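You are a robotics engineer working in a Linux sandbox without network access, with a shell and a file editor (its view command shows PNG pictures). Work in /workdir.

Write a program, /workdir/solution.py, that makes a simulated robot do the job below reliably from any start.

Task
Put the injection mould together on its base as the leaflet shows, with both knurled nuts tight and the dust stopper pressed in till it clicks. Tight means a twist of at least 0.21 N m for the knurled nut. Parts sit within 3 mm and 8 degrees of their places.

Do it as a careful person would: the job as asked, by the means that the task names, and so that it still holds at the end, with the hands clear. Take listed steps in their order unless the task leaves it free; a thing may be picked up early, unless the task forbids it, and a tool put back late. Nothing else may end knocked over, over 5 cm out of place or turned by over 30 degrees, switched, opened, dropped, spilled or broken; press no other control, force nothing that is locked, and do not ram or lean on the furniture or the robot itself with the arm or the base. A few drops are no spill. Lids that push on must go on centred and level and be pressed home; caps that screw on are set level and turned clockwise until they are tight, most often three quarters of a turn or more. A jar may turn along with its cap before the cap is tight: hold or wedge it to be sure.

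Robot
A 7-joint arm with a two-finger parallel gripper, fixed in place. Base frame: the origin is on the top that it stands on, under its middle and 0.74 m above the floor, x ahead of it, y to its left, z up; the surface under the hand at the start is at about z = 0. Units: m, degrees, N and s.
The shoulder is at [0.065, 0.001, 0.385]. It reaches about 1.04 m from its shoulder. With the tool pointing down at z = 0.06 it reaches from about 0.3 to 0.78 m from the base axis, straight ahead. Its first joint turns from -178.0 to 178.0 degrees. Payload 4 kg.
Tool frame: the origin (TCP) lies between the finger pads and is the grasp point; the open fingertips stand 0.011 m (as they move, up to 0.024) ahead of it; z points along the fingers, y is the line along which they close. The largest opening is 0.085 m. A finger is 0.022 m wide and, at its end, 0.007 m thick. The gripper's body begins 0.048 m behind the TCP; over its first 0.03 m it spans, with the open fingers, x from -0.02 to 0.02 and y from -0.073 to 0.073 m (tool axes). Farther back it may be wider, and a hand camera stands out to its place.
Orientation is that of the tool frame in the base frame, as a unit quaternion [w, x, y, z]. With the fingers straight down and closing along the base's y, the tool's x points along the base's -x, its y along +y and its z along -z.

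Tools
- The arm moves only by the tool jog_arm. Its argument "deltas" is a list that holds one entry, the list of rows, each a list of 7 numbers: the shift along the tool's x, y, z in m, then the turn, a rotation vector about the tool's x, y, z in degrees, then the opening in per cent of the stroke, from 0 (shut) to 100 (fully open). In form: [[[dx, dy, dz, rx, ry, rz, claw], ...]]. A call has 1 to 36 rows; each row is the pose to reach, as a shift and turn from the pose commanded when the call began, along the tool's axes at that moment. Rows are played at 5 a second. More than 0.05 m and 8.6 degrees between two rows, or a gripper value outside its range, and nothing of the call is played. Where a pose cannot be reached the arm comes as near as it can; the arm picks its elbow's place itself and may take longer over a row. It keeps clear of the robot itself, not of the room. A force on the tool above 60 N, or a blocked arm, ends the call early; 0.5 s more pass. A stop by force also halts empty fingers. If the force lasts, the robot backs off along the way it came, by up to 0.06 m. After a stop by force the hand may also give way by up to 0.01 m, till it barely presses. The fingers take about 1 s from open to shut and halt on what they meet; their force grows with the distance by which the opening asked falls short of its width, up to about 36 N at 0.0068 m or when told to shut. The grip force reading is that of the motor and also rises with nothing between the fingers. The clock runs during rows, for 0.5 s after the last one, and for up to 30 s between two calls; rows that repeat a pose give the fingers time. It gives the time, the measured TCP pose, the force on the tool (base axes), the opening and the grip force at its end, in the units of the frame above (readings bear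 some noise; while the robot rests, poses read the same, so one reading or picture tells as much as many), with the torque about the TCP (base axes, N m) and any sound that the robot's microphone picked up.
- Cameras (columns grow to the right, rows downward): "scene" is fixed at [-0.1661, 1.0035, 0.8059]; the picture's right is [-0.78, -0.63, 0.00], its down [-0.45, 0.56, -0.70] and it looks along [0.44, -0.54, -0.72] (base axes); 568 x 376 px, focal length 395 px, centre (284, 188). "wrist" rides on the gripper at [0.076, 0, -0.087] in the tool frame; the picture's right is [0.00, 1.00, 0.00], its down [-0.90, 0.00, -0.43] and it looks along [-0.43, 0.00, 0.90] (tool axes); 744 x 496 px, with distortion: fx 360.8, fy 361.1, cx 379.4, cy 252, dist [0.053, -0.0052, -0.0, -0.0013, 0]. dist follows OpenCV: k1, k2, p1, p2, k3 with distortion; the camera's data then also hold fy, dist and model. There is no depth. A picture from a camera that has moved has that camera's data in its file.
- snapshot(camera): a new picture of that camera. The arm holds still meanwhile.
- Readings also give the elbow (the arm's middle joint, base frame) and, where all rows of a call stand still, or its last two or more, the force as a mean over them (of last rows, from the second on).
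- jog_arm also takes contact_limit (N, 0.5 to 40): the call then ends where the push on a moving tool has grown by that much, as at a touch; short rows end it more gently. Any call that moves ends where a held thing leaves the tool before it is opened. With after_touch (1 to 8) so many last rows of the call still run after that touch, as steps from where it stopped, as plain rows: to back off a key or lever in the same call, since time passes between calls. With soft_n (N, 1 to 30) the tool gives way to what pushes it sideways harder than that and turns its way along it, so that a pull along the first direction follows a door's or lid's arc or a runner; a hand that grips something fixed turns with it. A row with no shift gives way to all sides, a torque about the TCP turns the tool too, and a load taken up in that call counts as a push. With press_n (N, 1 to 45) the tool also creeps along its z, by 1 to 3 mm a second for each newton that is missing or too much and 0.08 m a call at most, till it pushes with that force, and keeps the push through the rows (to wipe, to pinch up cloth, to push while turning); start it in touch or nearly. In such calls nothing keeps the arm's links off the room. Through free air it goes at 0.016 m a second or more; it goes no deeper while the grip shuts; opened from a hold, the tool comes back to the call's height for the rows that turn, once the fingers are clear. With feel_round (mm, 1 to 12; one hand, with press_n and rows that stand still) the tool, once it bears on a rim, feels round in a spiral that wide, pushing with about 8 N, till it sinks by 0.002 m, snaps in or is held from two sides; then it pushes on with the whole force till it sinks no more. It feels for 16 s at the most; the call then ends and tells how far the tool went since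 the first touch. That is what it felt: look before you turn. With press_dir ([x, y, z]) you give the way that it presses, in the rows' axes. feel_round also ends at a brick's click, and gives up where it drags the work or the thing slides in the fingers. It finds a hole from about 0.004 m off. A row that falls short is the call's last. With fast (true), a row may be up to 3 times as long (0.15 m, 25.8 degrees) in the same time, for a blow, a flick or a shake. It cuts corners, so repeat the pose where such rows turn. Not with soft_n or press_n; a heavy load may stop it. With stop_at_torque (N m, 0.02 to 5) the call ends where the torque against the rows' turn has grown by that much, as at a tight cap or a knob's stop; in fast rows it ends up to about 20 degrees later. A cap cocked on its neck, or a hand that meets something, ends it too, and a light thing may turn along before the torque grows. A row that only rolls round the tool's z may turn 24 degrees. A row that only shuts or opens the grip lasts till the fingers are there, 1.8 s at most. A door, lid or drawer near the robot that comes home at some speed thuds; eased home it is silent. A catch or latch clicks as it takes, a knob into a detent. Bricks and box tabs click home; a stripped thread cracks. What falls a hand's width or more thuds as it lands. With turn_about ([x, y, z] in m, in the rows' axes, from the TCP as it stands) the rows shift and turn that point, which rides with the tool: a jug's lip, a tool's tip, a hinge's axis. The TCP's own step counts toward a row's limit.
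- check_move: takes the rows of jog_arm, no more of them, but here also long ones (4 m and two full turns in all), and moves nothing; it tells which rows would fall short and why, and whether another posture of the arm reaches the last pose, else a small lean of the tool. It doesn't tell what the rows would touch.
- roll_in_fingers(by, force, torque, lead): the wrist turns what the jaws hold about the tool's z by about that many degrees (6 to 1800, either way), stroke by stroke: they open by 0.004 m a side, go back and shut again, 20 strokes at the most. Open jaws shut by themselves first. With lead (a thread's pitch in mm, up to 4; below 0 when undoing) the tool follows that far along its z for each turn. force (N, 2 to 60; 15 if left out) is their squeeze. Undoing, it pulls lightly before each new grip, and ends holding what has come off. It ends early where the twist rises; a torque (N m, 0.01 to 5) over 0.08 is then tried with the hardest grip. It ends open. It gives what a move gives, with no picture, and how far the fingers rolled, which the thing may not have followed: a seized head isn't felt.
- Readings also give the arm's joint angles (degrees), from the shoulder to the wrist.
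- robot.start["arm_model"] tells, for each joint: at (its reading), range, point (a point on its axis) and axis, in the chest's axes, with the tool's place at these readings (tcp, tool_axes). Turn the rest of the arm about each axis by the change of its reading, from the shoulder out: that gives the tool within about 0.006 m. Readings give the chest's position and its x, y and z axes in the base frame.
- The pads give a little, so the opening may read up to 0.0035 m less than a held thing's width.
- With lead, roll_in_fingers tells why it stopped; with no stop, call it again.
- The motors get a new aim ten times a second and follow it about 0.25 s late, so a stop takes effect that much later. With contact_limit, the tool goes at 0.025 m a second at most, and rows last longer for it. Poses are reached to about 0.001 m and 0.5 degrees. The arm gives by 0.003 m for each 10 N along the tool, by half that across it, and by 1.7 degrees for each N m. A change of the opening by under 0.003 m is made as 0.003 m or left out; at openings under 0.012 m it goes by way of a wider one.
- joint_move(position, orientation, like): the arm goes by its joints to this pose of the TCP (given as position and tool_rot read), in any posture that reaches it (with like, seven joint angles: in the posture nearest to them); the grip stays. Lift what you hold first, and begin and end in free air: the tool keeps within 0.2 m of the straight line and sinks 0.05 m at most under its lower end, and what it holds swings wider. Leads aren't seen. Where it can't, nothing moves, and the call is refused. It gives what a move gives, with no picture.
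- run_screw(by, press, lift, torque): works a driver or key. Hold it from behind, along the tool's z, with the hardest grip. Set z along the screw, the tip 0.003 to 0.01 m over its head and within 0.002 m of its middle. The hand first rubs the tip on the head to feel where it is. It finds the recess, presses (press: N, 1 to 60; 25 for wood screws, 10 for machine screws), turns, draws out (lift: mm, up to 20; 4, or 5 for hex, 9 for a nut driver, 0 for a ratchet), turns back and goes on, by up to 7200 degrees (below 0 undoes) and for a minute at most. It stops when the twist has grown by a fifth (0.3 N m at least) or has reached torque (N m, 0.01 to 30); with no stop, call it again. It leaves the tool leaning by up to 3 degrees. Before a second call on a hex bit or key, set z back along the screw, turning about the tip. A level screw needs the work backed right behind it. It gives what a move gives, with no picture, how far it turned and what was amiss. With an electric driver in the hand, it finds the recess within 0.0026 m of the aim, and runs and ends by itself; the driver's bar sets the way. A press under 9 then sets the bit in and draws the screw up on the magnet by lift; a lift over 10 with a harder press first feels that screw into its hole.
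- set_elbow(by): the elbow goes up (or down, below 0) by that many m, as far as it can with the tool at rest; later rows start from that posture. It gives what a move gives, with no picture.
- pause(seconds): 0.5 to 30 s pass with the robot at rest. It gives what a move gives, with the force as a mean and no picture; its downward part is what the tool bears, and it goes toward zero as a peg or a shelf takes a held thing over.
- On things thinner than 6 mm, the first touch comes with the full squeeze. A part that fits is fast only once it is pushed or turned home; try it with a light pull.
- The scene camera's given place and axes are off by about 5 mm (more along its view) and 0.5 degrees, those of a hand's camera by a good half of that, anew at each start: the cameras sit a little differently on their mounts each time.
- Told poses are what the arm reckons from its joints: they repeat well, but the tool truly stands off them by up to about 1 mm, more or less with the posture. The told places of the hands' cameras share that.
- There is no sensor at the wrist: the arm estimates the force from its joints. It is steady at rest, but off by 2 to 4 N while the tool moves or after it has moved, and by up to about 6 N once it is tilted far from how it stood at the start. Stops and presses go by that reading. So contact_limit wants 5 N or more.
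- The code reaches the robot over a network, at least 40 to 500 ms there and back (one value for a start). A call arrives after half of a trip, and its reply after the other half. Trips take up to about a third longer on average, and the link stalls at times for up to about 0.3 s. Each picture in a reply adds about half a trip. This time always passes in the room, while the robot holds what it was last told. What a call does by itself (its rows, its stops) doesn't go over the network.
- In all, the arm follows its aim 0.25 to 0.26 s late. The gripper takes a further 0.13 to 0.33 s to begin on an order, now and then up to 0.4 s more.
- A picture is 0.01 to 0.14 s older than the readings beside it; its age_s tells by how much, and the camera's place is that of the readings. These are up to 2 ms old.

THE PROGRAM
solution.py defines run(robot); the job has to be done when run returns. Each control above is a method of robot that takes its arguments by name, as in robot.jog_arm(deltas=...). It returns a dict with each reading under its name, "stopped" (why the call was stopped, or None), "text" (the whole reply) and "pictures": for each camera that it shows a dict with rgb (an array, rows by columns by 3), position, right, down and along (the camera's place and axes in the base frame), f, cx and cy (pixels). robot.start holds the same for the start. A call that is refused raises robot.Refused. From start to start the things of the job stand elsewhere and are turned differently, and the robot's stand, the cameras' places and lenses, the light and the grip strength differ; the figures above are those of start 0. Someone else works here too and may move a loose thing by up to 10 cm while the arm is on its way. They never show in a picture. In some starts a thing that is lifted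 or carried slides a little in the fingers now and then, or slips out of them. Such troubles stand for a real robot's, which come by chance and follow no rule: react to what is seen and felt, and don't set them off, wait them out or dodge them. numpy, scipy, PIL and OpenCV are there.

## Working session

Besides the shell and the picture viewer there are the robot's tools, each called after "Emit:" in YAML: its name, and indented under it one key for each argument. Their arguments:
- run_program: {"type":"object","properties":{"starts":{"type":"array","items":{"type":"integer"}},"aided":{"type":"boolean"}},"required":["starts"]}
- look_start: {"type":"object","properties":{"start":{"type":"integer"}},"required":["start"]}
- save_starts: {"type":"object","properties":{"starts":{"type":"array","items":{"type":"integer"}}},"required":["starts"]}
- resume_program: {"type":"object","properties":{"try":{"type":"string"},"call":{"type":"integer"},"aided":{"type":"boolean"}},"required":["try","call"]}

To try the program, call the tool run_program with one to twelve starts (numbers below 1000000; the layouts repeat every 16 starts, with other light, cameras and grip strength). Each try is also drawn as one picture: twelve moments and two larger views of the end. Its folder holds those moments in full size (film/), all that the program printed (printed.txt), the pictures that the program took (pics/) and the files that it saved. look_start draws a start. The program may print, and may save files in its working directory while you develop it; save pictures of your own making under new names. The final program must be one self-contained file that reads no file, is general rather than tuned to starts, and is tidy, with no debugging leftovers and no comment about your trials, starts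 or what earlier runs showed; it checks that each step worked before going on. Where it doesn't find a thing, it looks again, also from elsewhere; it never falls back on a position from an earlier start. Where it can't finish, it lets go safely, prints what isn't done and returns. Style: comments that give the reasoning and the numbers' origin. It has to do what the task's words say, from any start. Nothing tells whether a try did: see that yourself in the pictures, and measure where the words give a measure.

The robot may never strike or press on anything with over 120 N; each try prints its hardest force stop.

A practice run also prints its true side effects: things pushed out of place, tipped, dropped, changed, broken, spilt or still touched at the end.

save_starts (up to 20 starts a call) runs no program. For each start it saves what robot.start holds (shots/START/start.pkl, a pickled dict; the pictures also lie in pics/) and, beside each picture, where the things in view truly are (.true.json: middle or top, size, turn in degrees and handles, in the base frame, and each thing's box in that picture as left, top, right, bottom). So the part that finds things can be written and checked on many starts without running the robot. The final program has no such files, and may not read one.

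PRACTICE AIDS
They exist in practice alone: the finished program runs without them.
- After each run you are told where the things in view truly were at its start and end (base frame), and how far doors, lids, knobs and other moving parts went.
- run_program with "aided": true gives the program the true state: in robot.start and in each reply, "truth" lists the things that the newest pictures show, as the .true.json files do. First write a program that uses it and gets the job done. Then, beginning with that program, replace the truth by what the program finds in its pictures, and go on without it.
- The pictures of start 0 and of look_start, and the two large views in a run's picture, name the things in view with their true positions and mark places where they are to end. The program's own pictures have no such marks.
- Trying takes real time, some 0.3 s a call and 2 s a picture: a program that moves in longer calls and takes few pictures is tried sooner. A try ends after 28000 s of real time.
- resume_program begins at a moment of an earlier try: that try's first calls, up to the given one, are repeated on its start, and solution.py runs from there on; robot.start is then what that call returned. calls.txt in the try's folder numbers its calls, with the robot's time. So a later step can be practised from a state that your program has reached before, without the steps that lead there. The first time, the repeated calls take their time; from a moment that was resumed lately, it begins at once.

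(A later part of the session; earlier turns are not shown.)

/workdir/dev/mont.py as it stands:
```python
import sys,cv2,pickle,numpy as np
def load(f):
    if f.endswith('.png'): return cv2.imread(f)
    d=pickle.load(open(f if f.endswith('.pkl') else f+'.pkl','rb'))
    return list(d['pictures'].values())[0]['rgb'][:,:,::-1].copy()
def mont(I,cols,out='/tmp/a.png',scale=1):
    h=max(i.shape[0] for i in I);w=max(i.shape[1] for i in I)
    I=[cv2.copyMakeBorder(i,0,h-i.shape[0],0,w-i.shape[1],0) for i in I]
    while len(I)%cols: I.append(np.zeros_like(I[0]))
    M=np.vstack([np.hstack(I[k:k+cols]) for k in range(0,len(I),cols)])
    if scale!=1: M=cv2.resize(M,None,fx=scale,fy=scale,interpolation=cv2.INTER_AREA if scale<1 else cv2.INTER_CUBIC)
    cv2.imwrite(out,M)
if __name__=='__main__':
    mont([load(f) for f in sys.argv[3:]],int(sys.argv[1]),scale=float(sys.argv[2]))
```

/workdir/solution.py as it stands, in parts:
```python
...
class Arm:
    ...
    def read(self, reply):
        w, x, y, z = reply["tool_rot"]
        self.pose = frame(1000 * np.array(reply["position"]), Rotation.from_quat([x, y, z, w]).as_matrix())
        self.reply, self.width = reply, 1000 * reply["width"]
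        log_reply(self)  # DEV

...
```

```bash
cd /workdir && cat dev/hooks.py dev/build.py dev/s.py dev/v.py dev/l.sh dev/keep.sh; nproc; free -g; df -h /workdir | tail -1
```

```text
import pickle, time as _time, traceback as _tb
np.set_printoptions(precision=2,suppress=True,linewidth=220)
_LOG=open('log.txt','w'); _N=[0,0]
def log(*a): print(*a,file=_LOG,flush=True)
def DBG(*a): pass
def desc(t): return f"{t.kind:8s} {t.middle[0]:6.1f} {t.middle[1]:6.1f} {t.middle[2]:5.1f} yaw {yaw_of(t.pose):4.0f} tilt {t.lean:3.0f} m {t.merit:.2f}"
def log_things(T):
    for t in T: log('  thing',desc(t))
_STD=('time','position','tool_rot','ft_force','wrist_torque','width','grasp_force','joint angles','elbow','chest position','chest axes','mean force',"joints allow a turn about the tool's z of")
def log_reply(arm):
    r=arm.reply; extra=[l for l in r['text'].split('\n') if l.split(':')[0] not in _STD]
    log(f"      . t {r['time']:.1f} p {arm.pose[:3,3].round(1)} F {r['ft_force']} T {r.get('wrist_torque')} w {arm.width:.1f} g {r['grasp_force']} q {np.round(r['joint angles']).astype(int)}",'|'.join(extra))
def keep_picture(arm,data):
    _N[0]+=1; d=dict(data); d['rgb']=cv2.imencode('.png',np.asarray(data['rgb']))[1] if 0 else None
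    pickle.dump((d,arm.pose,arm.width,arm.mount.error,arm.mount.table),open(f'p{_N[0]:03d}.pkl','wb')); log('      . picture',_N[0])
def show(p,things,others=()):
    _N[1]+=1
    pickle.dump((_N[0],[(t.kind,t.pose,t.shape.solids,t.shape.marks) for t in things],[(t.kind,t.pose) for t in others if t not in things],p.mount.error),open(f'v{_N[1]:03d}.pkl','wb')); log('      . view',_N[1])
def save_state(job):
    b=job.bench; T=b.things
    pickle.dump(([(t.kind,t.pose,t.merit) for t in T],[T.index(t) for t in b.mould],{},job.arm.mount.error,job.arm.mount.table,job.arm.reply['time'],[(p.told,p.focal,p.centre,p.lens,p.tool,np.packbits(p.coloured('table')[::4,::4])) for p in b.pictures]),open(f'state{len(b.mould)-1:02d}.pkl','wb'))
def load_state(job,state=None):
    if state or STATE:
        b=job.bench
        L,m,r,job.arm.mount.error,job.arm.mount.table,_,*PP=pickle.loads(state or STATE)
        b.things=[Thing(k,p) for k,p,_ in L]
        for t,l in zip(b.things,L): t.merit=l[2]
        b.mould=[b.things[i] for i in m]
        for told,f,c,lens,tool,m in (PP[0] if PP else []):
            p=Picture(dict(rgb=np.zeros((496,744,3)),position=told[:3,3]/1000,right=told[:3,0],down=told[:3,1],along=told[:3,2],f=f[0],fy=f[1],cx=c[0],cy=c[1],dist=lens),job.arm.mount,tool)
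            p.masks['table']=np.unpackbits(m)[:124*186].reshape(124,186).repeat(4,0).repeat(4,1)>0; b.pictures.append(p)
def SLIP(job,poses): return poses
def SEARCHED(job,seat,spot):
    b=job.bench; log('   search',seat.kind,spot.round(),'pictures to',_N[0],[(t['centre'],t['yaw'],t['tilt']) for t in _TRUTH if seat.kind in t['name'].split()[-2:] and ('plate' in t['name'])==(seat.kind in PLATES)])
    pickle.dump(([(t.kind,t.pose,t.merit) for t in b.things],len(b.mould),[b.things.index(t) for t in b.mould],seat.kind,seat.pose,spot,_N[0],list(_TRUTH)),open(f'search{_N[0]:03d}.pkl','wb'))
_TRUTH=[]
import os,glob,sys,re,pickle
src=''.join(open(f).read() for f in sorted(glob.glob('/workdir/src/[a-z]_*.py')))
if sys.argv[1:]==['final']:
    src=''.join(l for l in src.splitlines(True) if not l.rstrip().endswith('# DEV'))
else:
    st=None
    if sys.argv[1:]:
        st=open(f'/workdir/runs/{sys.argv[1]}/state{int(sys.argv[2]):02d}.pkl','rb').read(); t=pickle.loads(st)[5]
        print('time',t); print(''.join(l for l in open(f'/workdir/runs/{sys.argv[1]}/calls.txt') if any(abs(float(x)-t)<1.0 for x in re.findall(r'\d+\.\d+',l)[:1]))[:900])
    src+='\n'+open('/workdir/dev/hooks.py').read()+f'\nSTATE={st!r}\n'
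    if os.environ.get('EXP'): src+=open(os.environ['EXP']).read()
    src+='''
_run=run
def run(robot):
    try: _run(robot)
    except BaseException: log(_tb.format_exc()); print(_tb.format_exc()[-400:])
'''
open('/workdir/solution.py','w').write(src)
import sys,re
# one line a step
for run in sys.argv[1:]:
    print('#',run); out=''
    for l in open(f'/workdir/runs/{run}/log.txt'):
        if l.startswith("Traceback"): break
        w=re.sub(r'[\[\]]',' ',l).split()
        if not w or w[0]=='.' or w[0] in('refit','thing','plan','mould'): continue
        f=lambda i,n=1:f'{float(w[i]):.{n}f}'
        if w[0]=='=====': print(out); out=w[1][:5]
        elif w[0]=='last': out+=f' L{w[2][1:]}/{w[4][1:]}'
        elif w[0]=='grasp': out+=f' w{w[1]}'+(f' t{w[3]}' if w[3]!='0' else '')
        elif w[0]=='held':
            if w[1]=='poor': out+=f' POOR{w[2][1:]}'
            else: out+=f' h{w[1][1:]}'+(f'({f(6)},{f(8)},{f(10,0)})' if max(abs(float(w[6])),abs(float(w[8])),abs(float(w[10]))/2)>1.2 else '')
        elif w[0]=='down': out+=f' D{f(3)}'
        elif w[0]=='felt': out+=f' F({f(1)},{f(2)},{f(3)})'+('' if 'sank' in l else ' '.join(w[4:9]))
        elif w[0]=='seated': out+=f' S{w[1][1:]}/{w[2][1:]} z{f(5)}'
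        elif w[0]=='rolled': out+=f' R{w[1]}'+(' '+' '.join(w[7:11]) if len(w)>6 else '')
        else: out+=' <'+' '.join(w)[:150]+'>'
    print(out)
exec(open('/workdir/dev/eng.py').read())
# v.py run cols size items...   item: vN (overlay crop), VN (overlay whole), pN (plain picture)
run=sys.argv[1]; cols=int(sys.argv[2]); size=int(sys.argv[3]); d=f'/workdir/runs/{run}'
def pic(n,err=None):
    data,tool,w,e,tb=pickle.load(open(f'{d}/p{n:03d}.pkl','rb')); M=Mount(); M.error=e if err is None else err; M.table=tb
    if not os.path.exists(f'/workdir/data/{run}'): os.system(f'/workdir/dev/keep.sh {run}')
    data['rgb']=cv2.imread(f'/workdir/data/{run}/{n:03d}.png')[:,:,::-1]
    return Picture(data,M,tool,w)
def item(a):
    n=int(a[1:])
    if a[0]=='p': im=draw(pic(n),[],s=1)
    else:
        k,T,O,e=pickle.load(open(f'{d}/v{n:03d}.pkl','rb')); p=pic(k,e)
        T=[Thing(a_,b,Shape(c,m)) for a_,b,c,m in T]; O=[Thing(*o) for o in O]
        im=draw(p,T,O,s=3,box=size) if a[0]=='v' else draw(p,T+[o for o in O if o.kind!='stand'],s=2)
    k=size/max(im.shape[:2]); im=cv2.resize(im,None,fx=k,fy=k,interpolation=cv2.INTER_AREA); cv2.putText(im,a,(3,14),0,.5,(0,0,255),1); return im
if __name__=='__main__' and sys.argv[4:]: mont([item(a) for a in sys.argv[4:]],cols)
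#!/bin/bash
# brief log
grep -v '^      \. \|refit\|^ plan\|thing ' /workdir/runs/$1/log.txt | tr -s ' ' | cut -c1-${2:-150}
#!/bin/bash
# keep the pictures of runs safe, named by picture number
for r in "$@"; do mkdir -p /workdir/data/$r; n=0; for f in $(ls /workdir/runs/$r/pics/*_wrist.png | grep -v '/000_' | sort -V); do n=$((n+1)); cp -n $f /workdir/data/$r/$(printf %03d $n).png; done; done
for r in "$@"; do cp -n /workdir/runs/$r/pics/000_scene.png /workdir/data/$r/scene.png; cp -n /workdir/runs/$r/pics/000_scene.json /workdir/data/$r/scene.json; done
2
               total        used        free      shared  buff/cache   available
Mem:               3           0           3           0           0           3
Swap:              0           0           0
/dev/vda        252G  3.1G   79G   4% /
```

```bash
cd /workdir && python dev/build.py && python -c "import ast;ast.parse(open('solution.py').read())" && python -m pyflakes solution.py 2>&1 | head; cat dev/eng.py
```

```text
python3.13: No module named pyflakes
import glob,pickle,sys,os
for _f in sorted(glob.glob('/workdir/src/[a-z]_*.py')): exec(compile(open(_f).read(),_f,'exec'))
sys.path.insert(0,'/workdir/dev')
from mont import mont
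np.set_printoptions(precision=2,suppress=True,linewidth=200)
NOM=frame((75.5,0.8,-85.6),Rotation.from_matrix(np.c_[[0,1,0],[-0.9026,0,-0.4304],[-0.4304,0,0.9026]]).as_matrix())
def lp(f,mount):
    d=pickle.load(open(f if f.endswith('.pkl') else f+'.pkl','rb')); c=d['pictures']['wrist']
    p=Picture(c,mount,None,d.get('pose',d).get('width',0.085)*1000); p.tool=p.told@inv(NOM); p.name=f; return p
def T(kind,x,y,yaw=0,z=0): return Thing(kind,shift(x,y,z)@turn(z=yaw))
def draw(p,things,others=(),s=2,box=None,gamma=0.75):
    im=(255*(p.rgb[:,:,::-1]/255)**gamma).astype(np.uint8); im=cv2.resize(im,None,fx=s,fy=s,interpolation=cv2.INTER_CUBIC); U=[]
    for t in things:
        e=t.shape.outline(apply(inv(t.pose),p.eye)); P=apply(t.pose,e[:,:3]); ok=p.sees(P,[o for o in {*things,*others} if o is not t])
        uv=p.project(P[ok]); U.append(uv)
        for u in uv: cv2.circle(im,tuple(((u+.5)*s*16-8).astype(int)),int(16*max(1,s/3)),(0,255,0),-1,cv2.LINE_AA,4)
    if box and len(np.vstack(U)):
        U=np.vstack(U); lo=np.maximum(U.min(0)-12,0)*s; hi=(U.max(0)+12)*s
        im=im[int(lo[1]):int(hi[1]),int(lo[0]):int(hi[0])]; k=box/max(im.shape[:2]); im=cv2.resize(im,None,fx=k,fy=k,interpolation=cv2.INTER_AREA)
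    return im
import json,time
def DBG(*a): pass
def log(*a): print(*a)
NAMES={'ejector plate':'ejector','retainer plate':'retainer','core plate':'core','cavity plate':'cavity','ejector pin':'pin','spacer block':'spacer','core insert':'insert','return spring':'spring','sprue bush':'bush','locating ring':'ring','knurled nut':'nut','dust stopper':'stopper'}
def truth(s):
    R=[]
    for c in ('scene','wrist'):
        for t in json.load(open(f'/workdir/shots/{s}/pics/000_{c}.true.json'))['things']:
            if t['name'] in NAMES: R.append((NAMES[t['name']],1000*np.array(t['centre']),t['yaw'],t['tilt']))
    return R
def desc(t): return f"{t.kind:9s} {t.middle[0]:6.1f} {t.middle[1]:6.1f} {t.middle[2]:5.1f} yaw {yaw_of(t.pose):5.0f} tilt {angle(t.pose[:3,2],UP):4.0f} m {t.merit:.2f}"

def rp(run,n,M=None):
    data,tool,w,e,tb=pickle.load(open(f'/workdir/runs/{run}/p{n:03d}.pkl','rb'))
    if M is None: M=Mount(); M.error=e; M.table=tb
    data['rgb']=cv2.imread(f'/workdir/data/{run}/{n:03d}.png')[:,:,::-1]
    return Picture(data,M,tool,w)
```

Emit:
run_program:
  starts: [0,2,4]

```text
start 0: the program ran to its end; ended at 1888 s after 810 calls; force stops 0; side effects: mould stopper is still touched; picture: runs/018_start0/film.png
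truly, at the start (base frame, m): ejector plate middle [0.435, 0.539, 0.006], turned 32.0 degrees; retainer plate middle [0.129, 0.391, 0.005], turned 122.0 degrees; core plate middle [0.117, 0.577, 0.01], turned -98.0 degrees; cavity plate middle [0.259, 0.628, 0.009], turned 129.0 degrees; ejector pin middle [0.399, 0.372, 0.048], turned -107.0 degrees; ejector pin middle [0.387, 0.334, 0.048], turned -107.0 degrees; ejector pin middle [0.376, 0.296, 0.048], turned -107.0 degrees; ejector pin middle [0.364, 0.257, 0.048], turned -107.0 degrees; spacer block middle [0.237, 0.823, 0.026], turned -75.0 degrees; core insert middle [0.165, 0.28, 0.01], turned 136.0 degrees; spacer block middle [0.344, 0.835, 0.026], turned 131.0 degrees; return spring middle [0.409, 0.07, 0.015], turned 104.0 degrees; core insert middle [0.351, 0.077, 0.01], turned 54.0 degrees; sprue bush middle [0.387, 0.447, 0.017], turned 36.0 degrees; locating ring middle [0.001, 0.285, 0.006], turned -67.0 degrees; knurled nut middle [0.259, 0.252, 0.008], turned -126.0 degrees
truly, at the end (base frame, m): ejector plate middle [0.235, 0.424, 0.026], turned 90.0 degrees; retainer plate middle [0.235, 0.424, 0.037], turned 90.0 degrees; core plate middle [0.235, 0.424, 0.082], turned -90.0 degrees; cavity plate middle [0.235, 0.424, 0.101], turned 90.0 degrees; spacer block middle [0.235, 0.354, 0.046], turned -90.0 degrees; spacer block middle [0.235, 0.494, 0.046], turned 91.0 degrees; sprue bush middle [0.235, 0.425, 0.109], turned 50.0 degrees; locating ring middle [0.235, 0.424, 0.116], turned -80.0 degrees; knurled nut middle [0.235, 0.354, 0.118], turned -106.0 degrees; knurled nut middle [0.235, 0.494, 0.118], turned -96.0 degrees; dust stopper middle [0.236, 0.428, 0.136], turned 104.0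 degrees; pin block middle [0.367, 0.267, 0.012], turned -107.0 degrees; leaflet middle [0.616, 0.412, 0.133], turned -90.0 degrees
Trying again: the spacer slipped from the fingers.
Trying again: the spacer slipped from the fingers.
Trying again: the pin slipped from the fingers.
Trying again: the retainer slipped from the fingers.
Trying again: the retainer slipped from the fingers.
Trying again: there is no way to take hold of the stopper.
Trying again: there is no way to take hold of the stopper.
Trying again: there is no way to take hold of the stopper.
Trying again: there is no way to take hold of the stopper.
Trying again: there is no way to take hold of the stopper.
Trying again: there is no way to take hold of the stopper.
Trying again: the stopper slipped from the fingers.
 "solution.py", line 1580, in run
    job.run()
    ~~~~~~~^^
  File "solution.py", line 1573, in run
    self.do_step(Thing(kind, self.bench.mould[0].pose @ shift(*place)))
    ~~~~~~~~~~~~^^^^^^^^^^^^^^^^^^^^^^^^^^^^^^^^^^^^^^^^^^^^^^^^^^^^^^^
  File "solution.py", line 1565, in do_step
    raise Trouble(f"the {seat.kind} could not be put in")
<run_path>.Trouble: the stopper could not be put in

start 2: the program ran to its end; ended at 1795 s after 723 calls; force stops 0; side effects: none; picture: runs/018_start2/film.png
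truly, at the start (base frame, m): ejector plate middle [0.849, 0.207, 0.006], turned 91.0 degrees; retainer plate middle [0.464, 0.301, 0.005], turned 127.0 degrees; core plate middle [0.541, 0.388, 0.01], turned 154.0 degrees; cavity plate middle [0.684, 0.209, 0.009], turned -133.0 degrees; ejector pin middle [0.408, -0.052, 0.048], turned -128.0 degrees; ejector pin middle [0.383, -0.083, 0.048], turned -128.0 degrees; ejector pin middle [0.358, -0.114, 0.048], turned -128.0 degrees; ejector pin middle [0.333, -0.146, 0.048], turned -128.0 degrees; spacer block middle [0.674, 0.416, 0.026], turned 137.0 degrees; return spring middle [0.59, 0.13, 0.015], turned -173.0 degrees; core insert middle [0.246, -0.024, 0.01], turned -44.0 degrees; spacer block middle [0.582, 0.022, 0.026], turned -109.0 degrees; return spring middle [0.54, -0.115, 0.015], turned 92.0 degrees; core insert middle [0.312, 0.017, 0.01], turned -62.0 degrees; sprue bush middle [0.48, -0.178, 0.017], turned 58.0 degrees; locating ring middle [0.405, -0.324, 0.006], turned -18.0 degrees
truly, at the end (base frame, m): ejector plate middle [0.466, 0.134, 0.026], turned 45.0 degrees; retainer plate middle [0.467, 0.134, 0.037], turned -135.0 degrees; core plate middle [0.466, 0.133, 0.082], turned -135.0 degrees; cavity plate middle [0.466, 0.134, 0.101], turned -135.0 degrees; spacer block middle [0.515, 0.183, 0.046], turned 45.0 degrees; spacer block middle [0.417, 0.084, 0.046], turned -135.0 degrees; sprue bush middle [0.466, 0.134, 0.109], turned 102.0 degrees; locating ring middle [0.467, 0.134, 0.116], turned 42.0 degrees; knurled nut middle [0.516, 0.183, 0.118], turned -90.0 degrees; knurled nut middle [0.417, 0.084, 0.118], turned -39.0 degrees; dust stopper middle [0.374, 0.033, 0.01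], turned 115.0 degrees; pin block middle [0.34, -0.138, 0.012], turned -128.0 degrees; leaflet middle [0.745, -0.122, 0.133], turned -134.0 degrees
Trying again: the spacer slipped from the fingers.
Trying again: the pin slipped from the fingers.
Trying again: there is no way to take hold of the stopper.
Trying again: there is no way to take hold of the stopper.
Trying again: the stopper is no longer there.
Trying again: there is no way to take hold of the stopper.
Trying again: there is no way to take hold of the stopper.
Trying again: there is no way to take hold of the stopper.
Trying again: there is no way to take hold of the stopper.
 "solution.py", line 1580, in run
    job.run()
    ~~~~~~~^^
  File "solution.py", line 1573, in run
    self.do_step(Thing(kind, self.bench.mould[0].pose @ shift(*place)))
    ~~~~~~~~~~~~^^^^^^^^^^^^^^^^^^^^^^^^^^^^^^^^^^^^^^^^^^^^^^^^^^^^^^^
  File "solution.py", line 1565, in do_step
    raise Trouble(f"the {seat.kind} could not be put in")
<run_path>.Trouble: the stopper could not be put in

start 4: the program ran to its end; ended at 504 s after 276 calls; force stops 0; side effects: none; picture: runs/018_start4/film.png
truly, at the start (base frame, m): ejector plate middle [0.257, 0.323, 0.006], turned -74.0 degrees; retainer plate middle [0.337, 0.113, 0.005], turned -12.0 degrees; core plate middle [0.274, -0.111, 0.01], turned 124.0 degrees; cavity plate middle [0.466, 0.182, 0.009], turned 133.0 degrees; ejector pin middle [0.644, -0.047, 0.048], turned -50.0 degrees; ejector pin middle [0.67, -0.078, 0.048], turned -50.0 degrees; ejector pin middle [0.696, -0.109, 0.048], turned -50.0 degrees; ejector pin middle [0.721, -0.139, 0.048], turned -50.0 degrees; spacer block middle [0.514, 0.032, 0.026], turned 76.0 degrees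; return spring middle [0.574, 0.057, 0.015], turned 55.0 degrees; core insert middle [0.592, -0.27, 0.01], turned 80.0 degrees; spacer block middle [0.226, 0.049, 0.026], turned -171.0 degrees; return spring middle [0.506, -0.344, 0.015], turned 178.0 degrees; core insert middle [0.512, -0.467, 0.01], turned 143.0 degrees; sprue bush middle [0.539, -0.069, 0.017], turned -165.0 degrees; locating ring middle [0.69, -0.452, 0.006], turned -2.0 degrees
truly, at the end (base frame, m): ejector plate middle [0.468, -0.135, 0.026], turned 135.0 degrees; retainer plate middle [0.337, 0.113, 0.005], turned -12.0 degrees; core plate middle [0.274, -0.111, 0.01], turned 124.0 degrees; cavity plate middle [0.466, 0.182, 0.009], turned 133.0 degrees; ejector pin middle [0.49, -0.141, 0.064], turned -60.0 degrees; ejector pin middle [0.475, -0.157, 0.064], turned 0.0 degrees; ejector pin middle [0.462, -0.113, 0.064], turned -60.0 degrees; ejector pin middle [0.632, -0.165, 0.005], turned -167.0 degrees; spacer block middle [0.517, -0.185, 0.046], turned -45.0 degrees; return spring middle [0.574, 0.057, 0.015], turned 55.0 degrees; core insert middle [0.592, -0.27, 0.01], turned 80.0 degrees; spacer block middle [0.418, -0.086, 0.046], turned 135.0 degrees; return spring middle [0.506, -0.344, 0.015], turned 178.0 degrees; core insert middle [0.512, -0.467, 0.01], turned 143.0 degrees; sprue bush middle [0.539, -0.069, 0.017], turned -165.0 degrees; locating ring middle [0.69, -0.452, 0.006], turned -2.0 degrees
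Trying again: the pin slipped from the fingers.
Trying again: there is no way to take hold of the pin.
Trying again: there is no way to take hold of the pin.
Trying again: there is no way to take hold of the pin.
Trying again: there is no way to take hold of the pin.
Trying again: there is no way to take hold of the pin.
Trying again: there is no way to take hold of the pin.
File "solution.py", line 1580, in run
    job.run()
    ~~~~~~~^^
  File "solution.py", line 1573, in run
    self.do_step(Thing(kind, self.bench.mould[0].pose @ shift(*place)))
    ~~~~~~~~~~~~^^^^^^^^^^^^^^^^^^^^^^^^^^^^^^^^^^^^^^^^^^^^^^^^^^^^^^^
  File "solution.py", line 1565, in do_step
    raise Trouble(f"the {seat.kind} could not be put in")
<run_path>.Trouble: the pin could not be put in
```

```bash
cd /workdir && dev/keep.sh 018_start0 018_start2 018_start4; python dev/s.py 018_start0 018_start2 018_start4
```

```text
# 018_start0
 <hole pin 364.8 257.3 47.9 yaw -107 tilt 0 m 0.61> <hole pin 376.3 295.6 48.1 yaw -107 tilt 0 m 0.59> <hole pin 387.8 333.7 48.4 yaw -107 tilt 0 m 0.58> <hole pin 399.3 372.2 48.0 yaw -107 tilt 0 m 0.57> <calibrated 0.89 0.87 0.88 0.65 0.85 0.84>
space L.0/.66 w55.9 t30 h.72 h.77(-2.4,-0.5,-2) <set down -0.9 spacer 5.1 627.8 25.1 yaw 90 tilt 0 m 0.66> L.0/.84 w55.9 <!! trouble the spacer slipped from the fingers 4.9 630.8 109.9 112.0> <search spacer 5. 632. 76. pictures to 23> <searched 'spacer 344.3 835.5 25.8 yaw 131 tilt 0 m 0.76', 'spacer 4.6 631.8 25.9 yaw 86 tilt 0 m 0.71'> L.0/.81 w55.9 h.81 h.89 h.91 D0.1 S.82/.93 z-0.8
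space L.0/.76 w26.0 t38 h.77(-1.2,0.0,-1) h.67 <set down -0.2 spacer 5.5 627.8 25.8 yaw 0 tilt 0 m 0.76> L.0/.75 w55.9 h.75 <!! trouble the spacer slipped from the fingers 54.1 611.8 140.1 236.8> <search spacer 54. 612. 105. pictures to 39> <searched 'spacer 4.6 628.9 25.8 yaw -1 tilt 0 m 0.74'> L.0/.77 w55.9 h.84 POOR.5 h.73(-0.2,2.6,0) h.81 D0.2 S.59/.94 z-0.5
eject L.0/.88 w55.9 h.89 h.87 h.85 D-0.1 S.87/.75 z0.0
pin L.41/.69 w6.0 h.69 h.76 h.71 D-0.1 S.54/.41 z-0.5
pin L.41/.68 w6.0 h.66 h.74 h.76 D2.3 S.81/.76 z1.1
pin L.41/.7 w6.0 <!! trouble the pin slipped from the fingers 376.3 295.6 116.4 420.5> <search pin 376. 296. 68. pictures to 68> <hole pin 376.2 295.7 47.4 yaw -107 tilt 0 m 0.60> <searched 'pin 364.3 257.2 47.9 yaw -107 tilt 0 m 0.70', 'pin 376.0 295.8 47.4 yaw -107 tilt 0 m 0.66'> L.41/.69 w6.0 h.68 h.76 h.72 D-0.7 S.63/.41 z-0.7
pin L.41/.69 w6.0 h.68 h.72 h.68 D1.1 S.8/.41 z0.5
retai L.0/.84 w55.9 h.85 <!! trouble the retainer slipped from the fingers 140.9 396.9 162.2 528.0> <search retainer 141. 397. 145. pictures to 86> <searched 'retainer 128.7 393.0 4.9 yaw 122 tilt 0 m 0.78'> L.0/.85 w55.9 h.83 <!! trouble the retainer slipped from the fingers 127.7 393.1 159.3 574.3> <search retainer 128. 393. 142. pictures to 92> <searched 'retainer 129.7 395.3 4.9 yaw 123 tilt 0 m 0.79'> L.0/.84 w55.9 h.85 h.83 h.81 D-0.3 S.81/.68 z-0.1
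sprin L.0/.72 w16.0 h.79 h.74 h.76 D0.1 S.85/.88 z0.2
sprin L.0/.53 w14.8 t37 h.74 h.76 <set down 0.2 spring 419.7 0.1 14.8 yaw -0 tilt 0 m 0.53> L.0/.71 w14.8 h.78 h.7 h.68 D0.1 S.82/.53 z0.0
core L.78/.83 w55.9 h.8 h.73 h.77 D0.2 S.83/.97 z0.5
inser L.0/.7 w34.8 h.78 h.7 h.71 D-0.2 S.71/.71 z0.4
inser L.0/.65 w34.8 h.79 h.74 h.72 D9.4 F(1.2,-0.9,-0.9) S.74/.71 z1.4
cavit L.78/.9 w55.9 h.89 h.9 h.89 D0.3 S.88/.98 z0.4
nut L.0/.69 w29.6 h.7 h.69 h.71 D7.2 <started 6.8 6.9> S.78/.0 z6.5 R3.3 R2.1 R1.2 the twist at the R1.2 the twist at the S.83/.56 z-0.2
nut L.0/.71 w29.6 t45 h.63 h.74 <set down 0.0 nut 414.8 63.3 8.0 yaw 15 tilt 0 m 0.71> L.0/.69 w29.6 h.68 h.61 h.63 D7.1 <started 6.8 6.8> S.77/.0 z6.4 R4.2 R2.2 R0.5 the twist at the R0.4 the twist at the S.81/.56 z-0.5
bush L.0/.67 w24.0 h.68 h.62(2.7,0.2,1) h.71 D19.8 F(1.1,3.4,2.4) S.81/.85 z0.3
ring L.0/.66 w51.7 h.66 h.85 h.85 D-0.4 S.88/.0 z0.1
stopp <!! trouble there is no way to take hold of the stopper 205.6 296.9 199.7 1566.2> <search stopper 206. 298. 10. pictures to 172> <searched 'stopper 206.3 298.3 9.8 yaw 57 tilt 89 m 0.67'> <!! trouble there is no way to take hold of the stopper 206. 298. 199.3 1613.8> <search stopper 206. 298. 10. pictures to 176> <searched 'stopper 206.4 298.4 9.8 yaw 57 tilt 89 m 0.70'> <!! trouble there is no way to take hold of the stopper 206.2 298.2 200.3 1659.6> <search stopper 206. 298. 10. pictures to 180> <searched 'stopper 206.5 298.3 9.8 yaw 56 tilt 88 m 0.70'> <!! trouble there is no way to take hold of the stopper 207. 298.8 200.4 1704.2> <search stopper 206. 298. 10. pictures to 184> <searched 'stopper 208.8 297.5 10.0 yaw 0 tilt 0 m 0.52'> <gone stopper 209.5 297.5 10.0 yaw 0 tilt 0 m 0.22> <!! trouble there is no way to take hold of the stopper 206.2 297.8 200.3 1759.7>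 <search stopper 206. 298. 10. pictures to 189> <searched 'stopper 206.2 298.1 9.8 yaw 56 tilt 89 m 0.70'> <!! trouble there is no way to take hold of the stopper 206.5 298.3 199.8 1804.9> <search stopper 206. 297. 10. pictures to 193> <searched 'stopper 208.9 303.9 10.0 yaw 0 tilt 0 m 0.31'> L.0/.37 w20.4 t7 POOR.34 h.51(-8.5,-0.7,-20) POOR.46 h.5 h.5 D6.6 <!! trouble the stopper slipped from the fingers 229.9 411.9 164.7 1888.1>
# 018_start2
 <hole pin 358.3 -114.4 48.3 yaw 52 tilt 0 m 0.60> <hole pin 408.0 -51.6 48.1 yaw 52 tilt 0 m 0.59> <hole pin 333.4 -145.7 48.3 yaw 52 tilt 0 m 0.57> <hole pin 383.1 -83.0 48.2 yaw 52 tilt 0 m 0.56> <calibrated 0.86 0.85 0.6 0.79 0.87 0.77>
space L.0/.87 w56.0 h.91 h.87 h.88 D0.1 S.81/.93 z-0.0
space L.0/.77 w56.0 t30 POOR.22 h.58(21.0,-6.3,23) h.58 <gone ejector 845.9 208.6 5.9 yaw 92 tilt 0 m 0.18> <set down 5.6 spacer 352.4 418.5 31.5 yaw 120 tilt 0 m 0.77> <gone spacer 351.0 418.4 26.0 yaw 120 tilt 0 m 0.00> L.0/.76 w56.0 <!! trouble the spacer slipped from the fingers 365.1 396.5 79.9 156.3> <search spacer 365. 396. 45. pictures to 29> <searched 'spacer 364.5 396.7 25.8 yaw 120 tilt 0 m 0.72'> L.0/.76 w56.0 h.81 h.76 h.8 D-0.1 S.42/.94 z0.1
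eject <search ejector 846. 209. 6. pictures to 38> <searched 'ejector 849.2 206.7 5.9 yaw 91 tilt 0 m 0.87'> <hooked 7.46 -0.62 2.59> <search ejector 849. 207. 6. pictures to 42> <searched 'ejector 814.6 210.1 5.9 yaw 73 tilt 0 m 0.89'> L.77/.84 w56.0 t30 h.82 h.86 <set down 0.3 ejector 570.5 -0.1 6.3 yaw 0 tilt 0 m 0.84> L.0/.9 w56.0 h.9 h.83 h.82 D0.1 S.84/.77 z0.2
pin <gone insert 312.0 24.8 9.9 yaw 117 tilt 0 m 0.24> L.41/.67 w6.1 h.66 h.69 h.66 D0.6 S.51/.41 z0.1
pin L.41/.67 w6.1 h.65 h.72 h.69 D0.2 S.77/.41 z-0.1
pin L.41/.67 w6.1 <!! trouble the pin slipped from the fingers 358.4 -114.5 116.9 458.8> <search pin 358. -114. 68. pictures to 69> <hole pin 358.0 -113.8 48.2 yaw 52 tilt 0 m 0.69> <searched 'pin 333.4 -145.5 48.3 yaw 52 tilt 0 m 0.50', 'pin 358.2 -114.0 48.2 yaw 52 tilt 0 m 0.51'> L.41/.69 w6.1 h.7 h.7 h.65 D0.5 S.54/.41 z-0.7
pin L.41/.63 w6.1 h.69 h.64 h.67 D2.0 S.79/.66 z1.3
retai L.0/.88 w56.0 h.85 h.82 h.81 D-0.1 S.76/.68 z-0.1
sprin L.0/.71 w15.7 h.76 h.72 h.7 D0.3 S.84/.88 z0.6
sprin L.0/.68 w14.7 h.8 h.65 h.59 D0.3 S.76/.41 z-0.3
core L.84/.8 w56.0 h.69 h.7 h.68 D0.5 S.79/.97 z0.7
inser L.0/.64 w34.7 t15 h.64 h.67 h.68 D10.1 F(0.6,-0.9,-0.3) S.7/.71 z0.2
inser L.0/.59 w34.7 t7 h.74 h.67 h.66 D9.4 F(-0.3,-0.8,-0.3) S.67/.71 z1.2
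cavit L.86/.89 w56.0 h.86 h.88 h.87 D0.5 S.87/.98 z0.6
nut L.0/.67 w30.1 h.64 h.65 h.66 D7.2 <started 6.8 6.8> S.76/.0 z6.8 R4.2 R2.8 R1.7 the twist at the R1.5 the twist at the S.74/.56 z-0.2
nut L.0/.67 w28.8 h.62 h.64 h.68 D7.2 <started 6.9 6.9> S.74/.0 z6.5 R5.0 R3.2 R2.5 the twist at the R2.3 the twist at the S.73/.56 z-0.4
bush L.0/.65 w25.9 h.76 h.74 h.75 D0.4 S.83/.85 z0.6
ring L.0/.84 w52.0 h.81 h.81 h.85 D0.6 S.88/.0 z0.3
stopp <!! trouble there is no way to take hold of the stopper 373. 32.5 200.5 1455.4> <search stopper 373. 33. 10. pictures to 154> <searched 'stopper 373.1 31.1 9.9 yaw -0 tilt 0 m 0.75'> <gone stopper 372.0 32.8 9.9 yaw -0 tilt 0 m 0.24> <!! trouble there is no way to take hold of the stopper 372.6 32.9 200.8 1512.2> <search stopper 373. 33. 10. pictures to 159> <searched 'stopper 372.9 31.2 9.9 yaw -0 tilt 0 m 0.74'> <gone stopper 372.3 32.7 9.9 yaw -0 tilt 0 m 0.25> <!! trouble the stopper is no longer there 375.9 33.8 104.8 1569.9> <search stopper 367. 31. 9. pictures to 164> <searched 'stopper 372.9 31.1 9.9 yaw -0 tilt 0 m 0.73'> <gone stopper 372.1 32.5 9.9 yaw -0 tilt 0 m 0.26> <!! trouble there is no way to take hold of the stopper 373.6 32.7 200.7 1617.5> <search stopper 373. 33. 10. pictures to 169> <searched 'stopper 373.3 31.0 9.9 yaw -0 tilt 0 m 0.73'> <gone stopper 372.3 32.8 9.9 yaw -0 tilt 0 m 0.25> <!! trouble there is no way to take hold of the stopper 373. 33.5 200.5 1676.2> <search stopper 373. 33. 10. pictures to 174> <searched 'stopper 373.3 31.1 9.9 yaw -0 tilt 0 m 0.72'> <gone stopper 372.0 32.7 9.9 yaw -0 tilt 0 m 0.26> <!! trouble there is no way to take hold of the stopper 372.8 33.1 200.6 1738.0> <search stopper 373. 33. 10. pictures to 179> <searched 'stopper 373.2 31.1 9.9 yaw -0 tilt 0 m 0.76'> <gone stopper 372.2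 33.1 9.9 yaw -0 tilt 0 m 0.24> <!! trouble there is no way to take hold of the stopper 372.9 33.8 200.4 1794.9>
# 018_start4
 <hole pin 644.8 -47.3 48.1 yaw -50 tilt 0 m 0.52> <hole pin 670.9 -78.1 48.0 yaw -50 tilt 0 m 0.47> <hole pin 721.8 -139.2 47.7 yaw -50 tilt 0 m 0.46> <calibrated 0.78 0.8 0.7 0.67 0.82 0.52>
space L.0/.71 w56.0 h.79 h.68 h.62 D-0.4 S.5/.93 z-1.1
space L.0/.77 w56.0 t15 h.88 h.66 h.75 D0.2 S.8/.93 z-0.0
eject L.93/.83 w56.0 h.83 h.79 h.79 D-0.1 S.81/.77 z0.0
pin <hole pin 695.9 -108.4 48.0 yaw -50 tilt 0 m 0.67> L.41/.6 w6.1 h.61 h.69 h.68 D-0.1 S.67/.41 z-0.5
pin L.41/.55 w6.1 h.58 h.66 h.62 D0.3 S.7/.41 z-0.3
pin L.41/.54 w6.1 h.56 h.65 h.65 D-0.2 S.62/.41 z-0.5
pin L.41/.63 w6.1 <!! trouble the pin slipped from the fingers 721.7 -139.3 147.1 308.9> <search pin 721. -139. 98. pictures to 55> <searched 'pin 631.7 -163.9 4.8 yaw 119 tilt 95 m 0.39'> <!! trouble there is no way to take hold of the pin 632. -164.2 194.3 338.0> <search pin 632. -164. 5. pictures to 59> <searched 'pin 633.5 -164.4 4.9 yaw 119 tilt 94 m 0.37'> <!! trouble there is no way to take hold of the pin 633.9 -163.6 194.1 371.2> <search pin 633. -164. 5. pictures to 63> <searched 'pin 633.2 -163.4 4.8 yaw 119 tilt 94 m 0.35'> <!! trouble there is no way to take hold of the pin 633.5 -162.6 194.9 403.8> <search pin 635. -164. 5. pictures to 67> <searched 'pin 633.9 -163.3 4.8 yaw 118 tilt 94 m 0.40'> <!! trouble there is no way to take hold of the pin 633.2 -163.1 194.5 437.3> <search pin 635. -164. 5. pictures to 71> <searched 'pin 633.3 -163.8 4.8 yaw 120 tilt 95 m 0.41'> <!! trouble there is no way to take hold of the pin 633.6 -163.7 194.3 470.3> <search pin 633. -163. 5. pictures to 75> <searched 'pin 633.3 -163.6 4.8 yaw 118 tilt 92 m 0.38'> <!! trouble there is no way to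 take hold of the pin 633.1 -163.7 194. 503.8>
```

View /workdir/runs/018_start2/film.png

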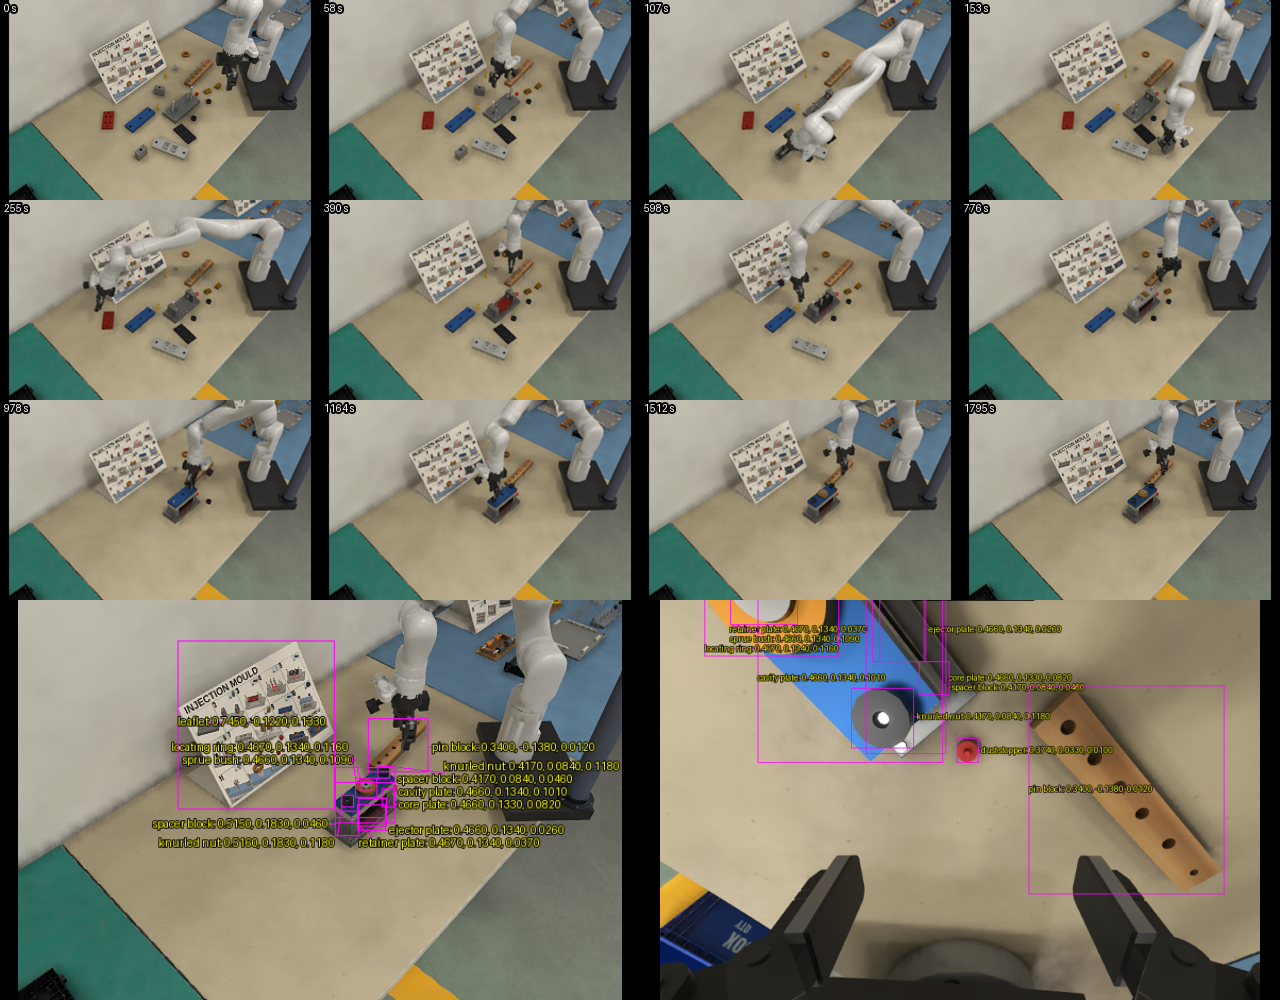

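```bash
cd /workdir && grep -n -v '^      \. \(t\|miss\)' runs/018_start2/log.txt | grep -A24 '===== stopper' | cut -c1-170; grep -n 'thing stopper' runs/018_start2/log.txt; grep -n 'stopper' runs/018_start2/log.txt | head -20 | cut -c1-150
```

```text
1494:===== stopper (0, 0, 118)
1496: plan stopper   373.6   32.9  10.0 yaw  180 tilt 180 m 0.62 None
1499:      . picture 151
1500:   refit rack      339.5 -137.8  12.0 yaw   52 tilt   0 m 0.50 moved [ 0.07 -0.53 -0.  ]
1501:   refit stopper   373.4   33.0  10.0 yaw  180 tilt 180 m 0.66 moved [-0.17  0.14  0.02]
1502:      . view 139
1503: plan stopper   373.4   33.0  10.0 yaw  180 tilt 180 m 0.66 None
1504:!! trouble there is no way to take hold of the stopper [373.   32.5 200.5] 1455.4
1510:      . picture 152
1513:      . picture 153
1518:      . picture 154
1519:   search stopper [373.  33.  10.] pictures to 154 []
1520:   refit rack      339.5 -137.5  12.0 yaw   52 tilt   0 m 0.48 moved [-0.02  0.33  0.02]
1521:   refit stopper   372.3   35.4   9.9 yaw   -0 tilt   0 m 0.71 moved [-3.44  1.72 -0.01]
1522:   refit stopper   373.1   31.1   9.9 yaw   -0 tilt   0 m 0.75 moved [ 0.8  -4.3  -0.01]
1523:   searched ['stopper   373.1   31.1   9.9 yaw   -0 tilt   0 m 0.75']
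1525: plan stopper   373.1   31.1   9.9 yaw   -0 tilt   0 m 0.75 (array([314.59,   5.67,  35.08,  -0.01,  -0.02,   9.33]), 19.7, 31.7)
1528:      . picture 155
1529:   refit stopper   372.0   32.8   9.9 yaw   -0 tilt   0 m 0.24 moved [-1.16  1.68  0.  ]
1530:   gone stopper   372.0   32.8   9.9 yaw   -0 tilt   0 m 0.24
1531:      . view 140
1532: plan stopper   373.2   32.9  10.0 yaw  180 tilt 179 m 0.63 None
1535:      . picture 156
1536:   refit rack      339.5 -137.6  12.0 yaw   52 tilt   0 m 0.49 moved [ 0.03 -0.14  0.01]
1537:   refit stopper   373.5   33.3  10.0 yaw  180 tilt 179 m 0.70 moved [0.28 0.32 0.01]
59:  thing stopper   373.7   33.3  10.2 yaw -180 tilt 179 m 0.66
59:  thing stopper   373.7   33.3  10.2 yaw -180 tilt 179 m 0.66
86:   refit stopper   372.8   32.9  10.2 yaw  180 tilt 178 m 0.75 moved [-0.82 -0.44 -0.03]
183:   refit stopper   373.8   33.7  10.0 yaw  180 tilt 179 m 0.64 moved [ 0.93  0.81 -0.24]
488:   refit stopper   373.3   33.4  10.0 yaw  180 tilt 179 m 0.81 moved [-0.47 -0.35  0.02]
550:   refit stopper   373.2   33.4  10.0 yaw  180 tilt 179 m 0.80 moved [-0.08  0.03 -0.01]
611:   refit stopper   373.5   33.7  10.0 yaw  180 tilt 178 m 0.82 moved [ 0.23  0.28 -0.01]
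649:   refit stopper   373.2   33.6  10.0 yaw  180 tilt 178 m 0.81 moved [-0.23 -0.04  0.01]
664:   refit stopper   373.6   33.7   9.9 yaw  180 tilt 178 m 0.78 moved [ 0.38  0.02 -0.03]
676:   refit stopper   373.3   34.2  10.0 yaw  180 tilt 177 m 0.83 moved [-0.27  0.52  0.02]
737:   refit stopper   373.5   34.0   9.9 yaw  180 tilt 177 m 0.80 moved [ 0.12 -0.16 -0.03]
1030:   refit stopper   373.7   33.6  10.0 yaw  180 tilt 178 m 0.75 moved [ 0.28 -0.42  0.04]
1039:   refit stopper   373.6   33.8  10.0 yaw  179 tilt 177 m 0.69 moved [-0.12  0.17 -0.01]
1102:   refit stopper   373.5   33.4  10.0 yaw  180 tilt 178 m 0.76 moved [-0.17 -0.41  0.05]
1304:   refit stopper   373.6   32.9  10.0 yaw  180 tilt 180 m 0.62 moved [ 0.17 -0.48 -0.03]
1494:===== stopper (0, 0, 118)
1496: plan stopper   373.6   32.9  10.0 yaw  180 tilt 180 m 0.62 None
1501:   refit stopper   373.4   33.0  10.0 yaw  180 tilt 180 m 0.66 moved [-0.17  0.14  0.02]
1503: plan stopper   373.4   33.0  10.0 yaw  180 tilt 180 m 0.66 None
1504:!! trouble there is no way to take hold of the stopper [373.   32.5 200.5] 1455.4
1519:   search stopper [373.  33.  10.] pictures to 154 []
```

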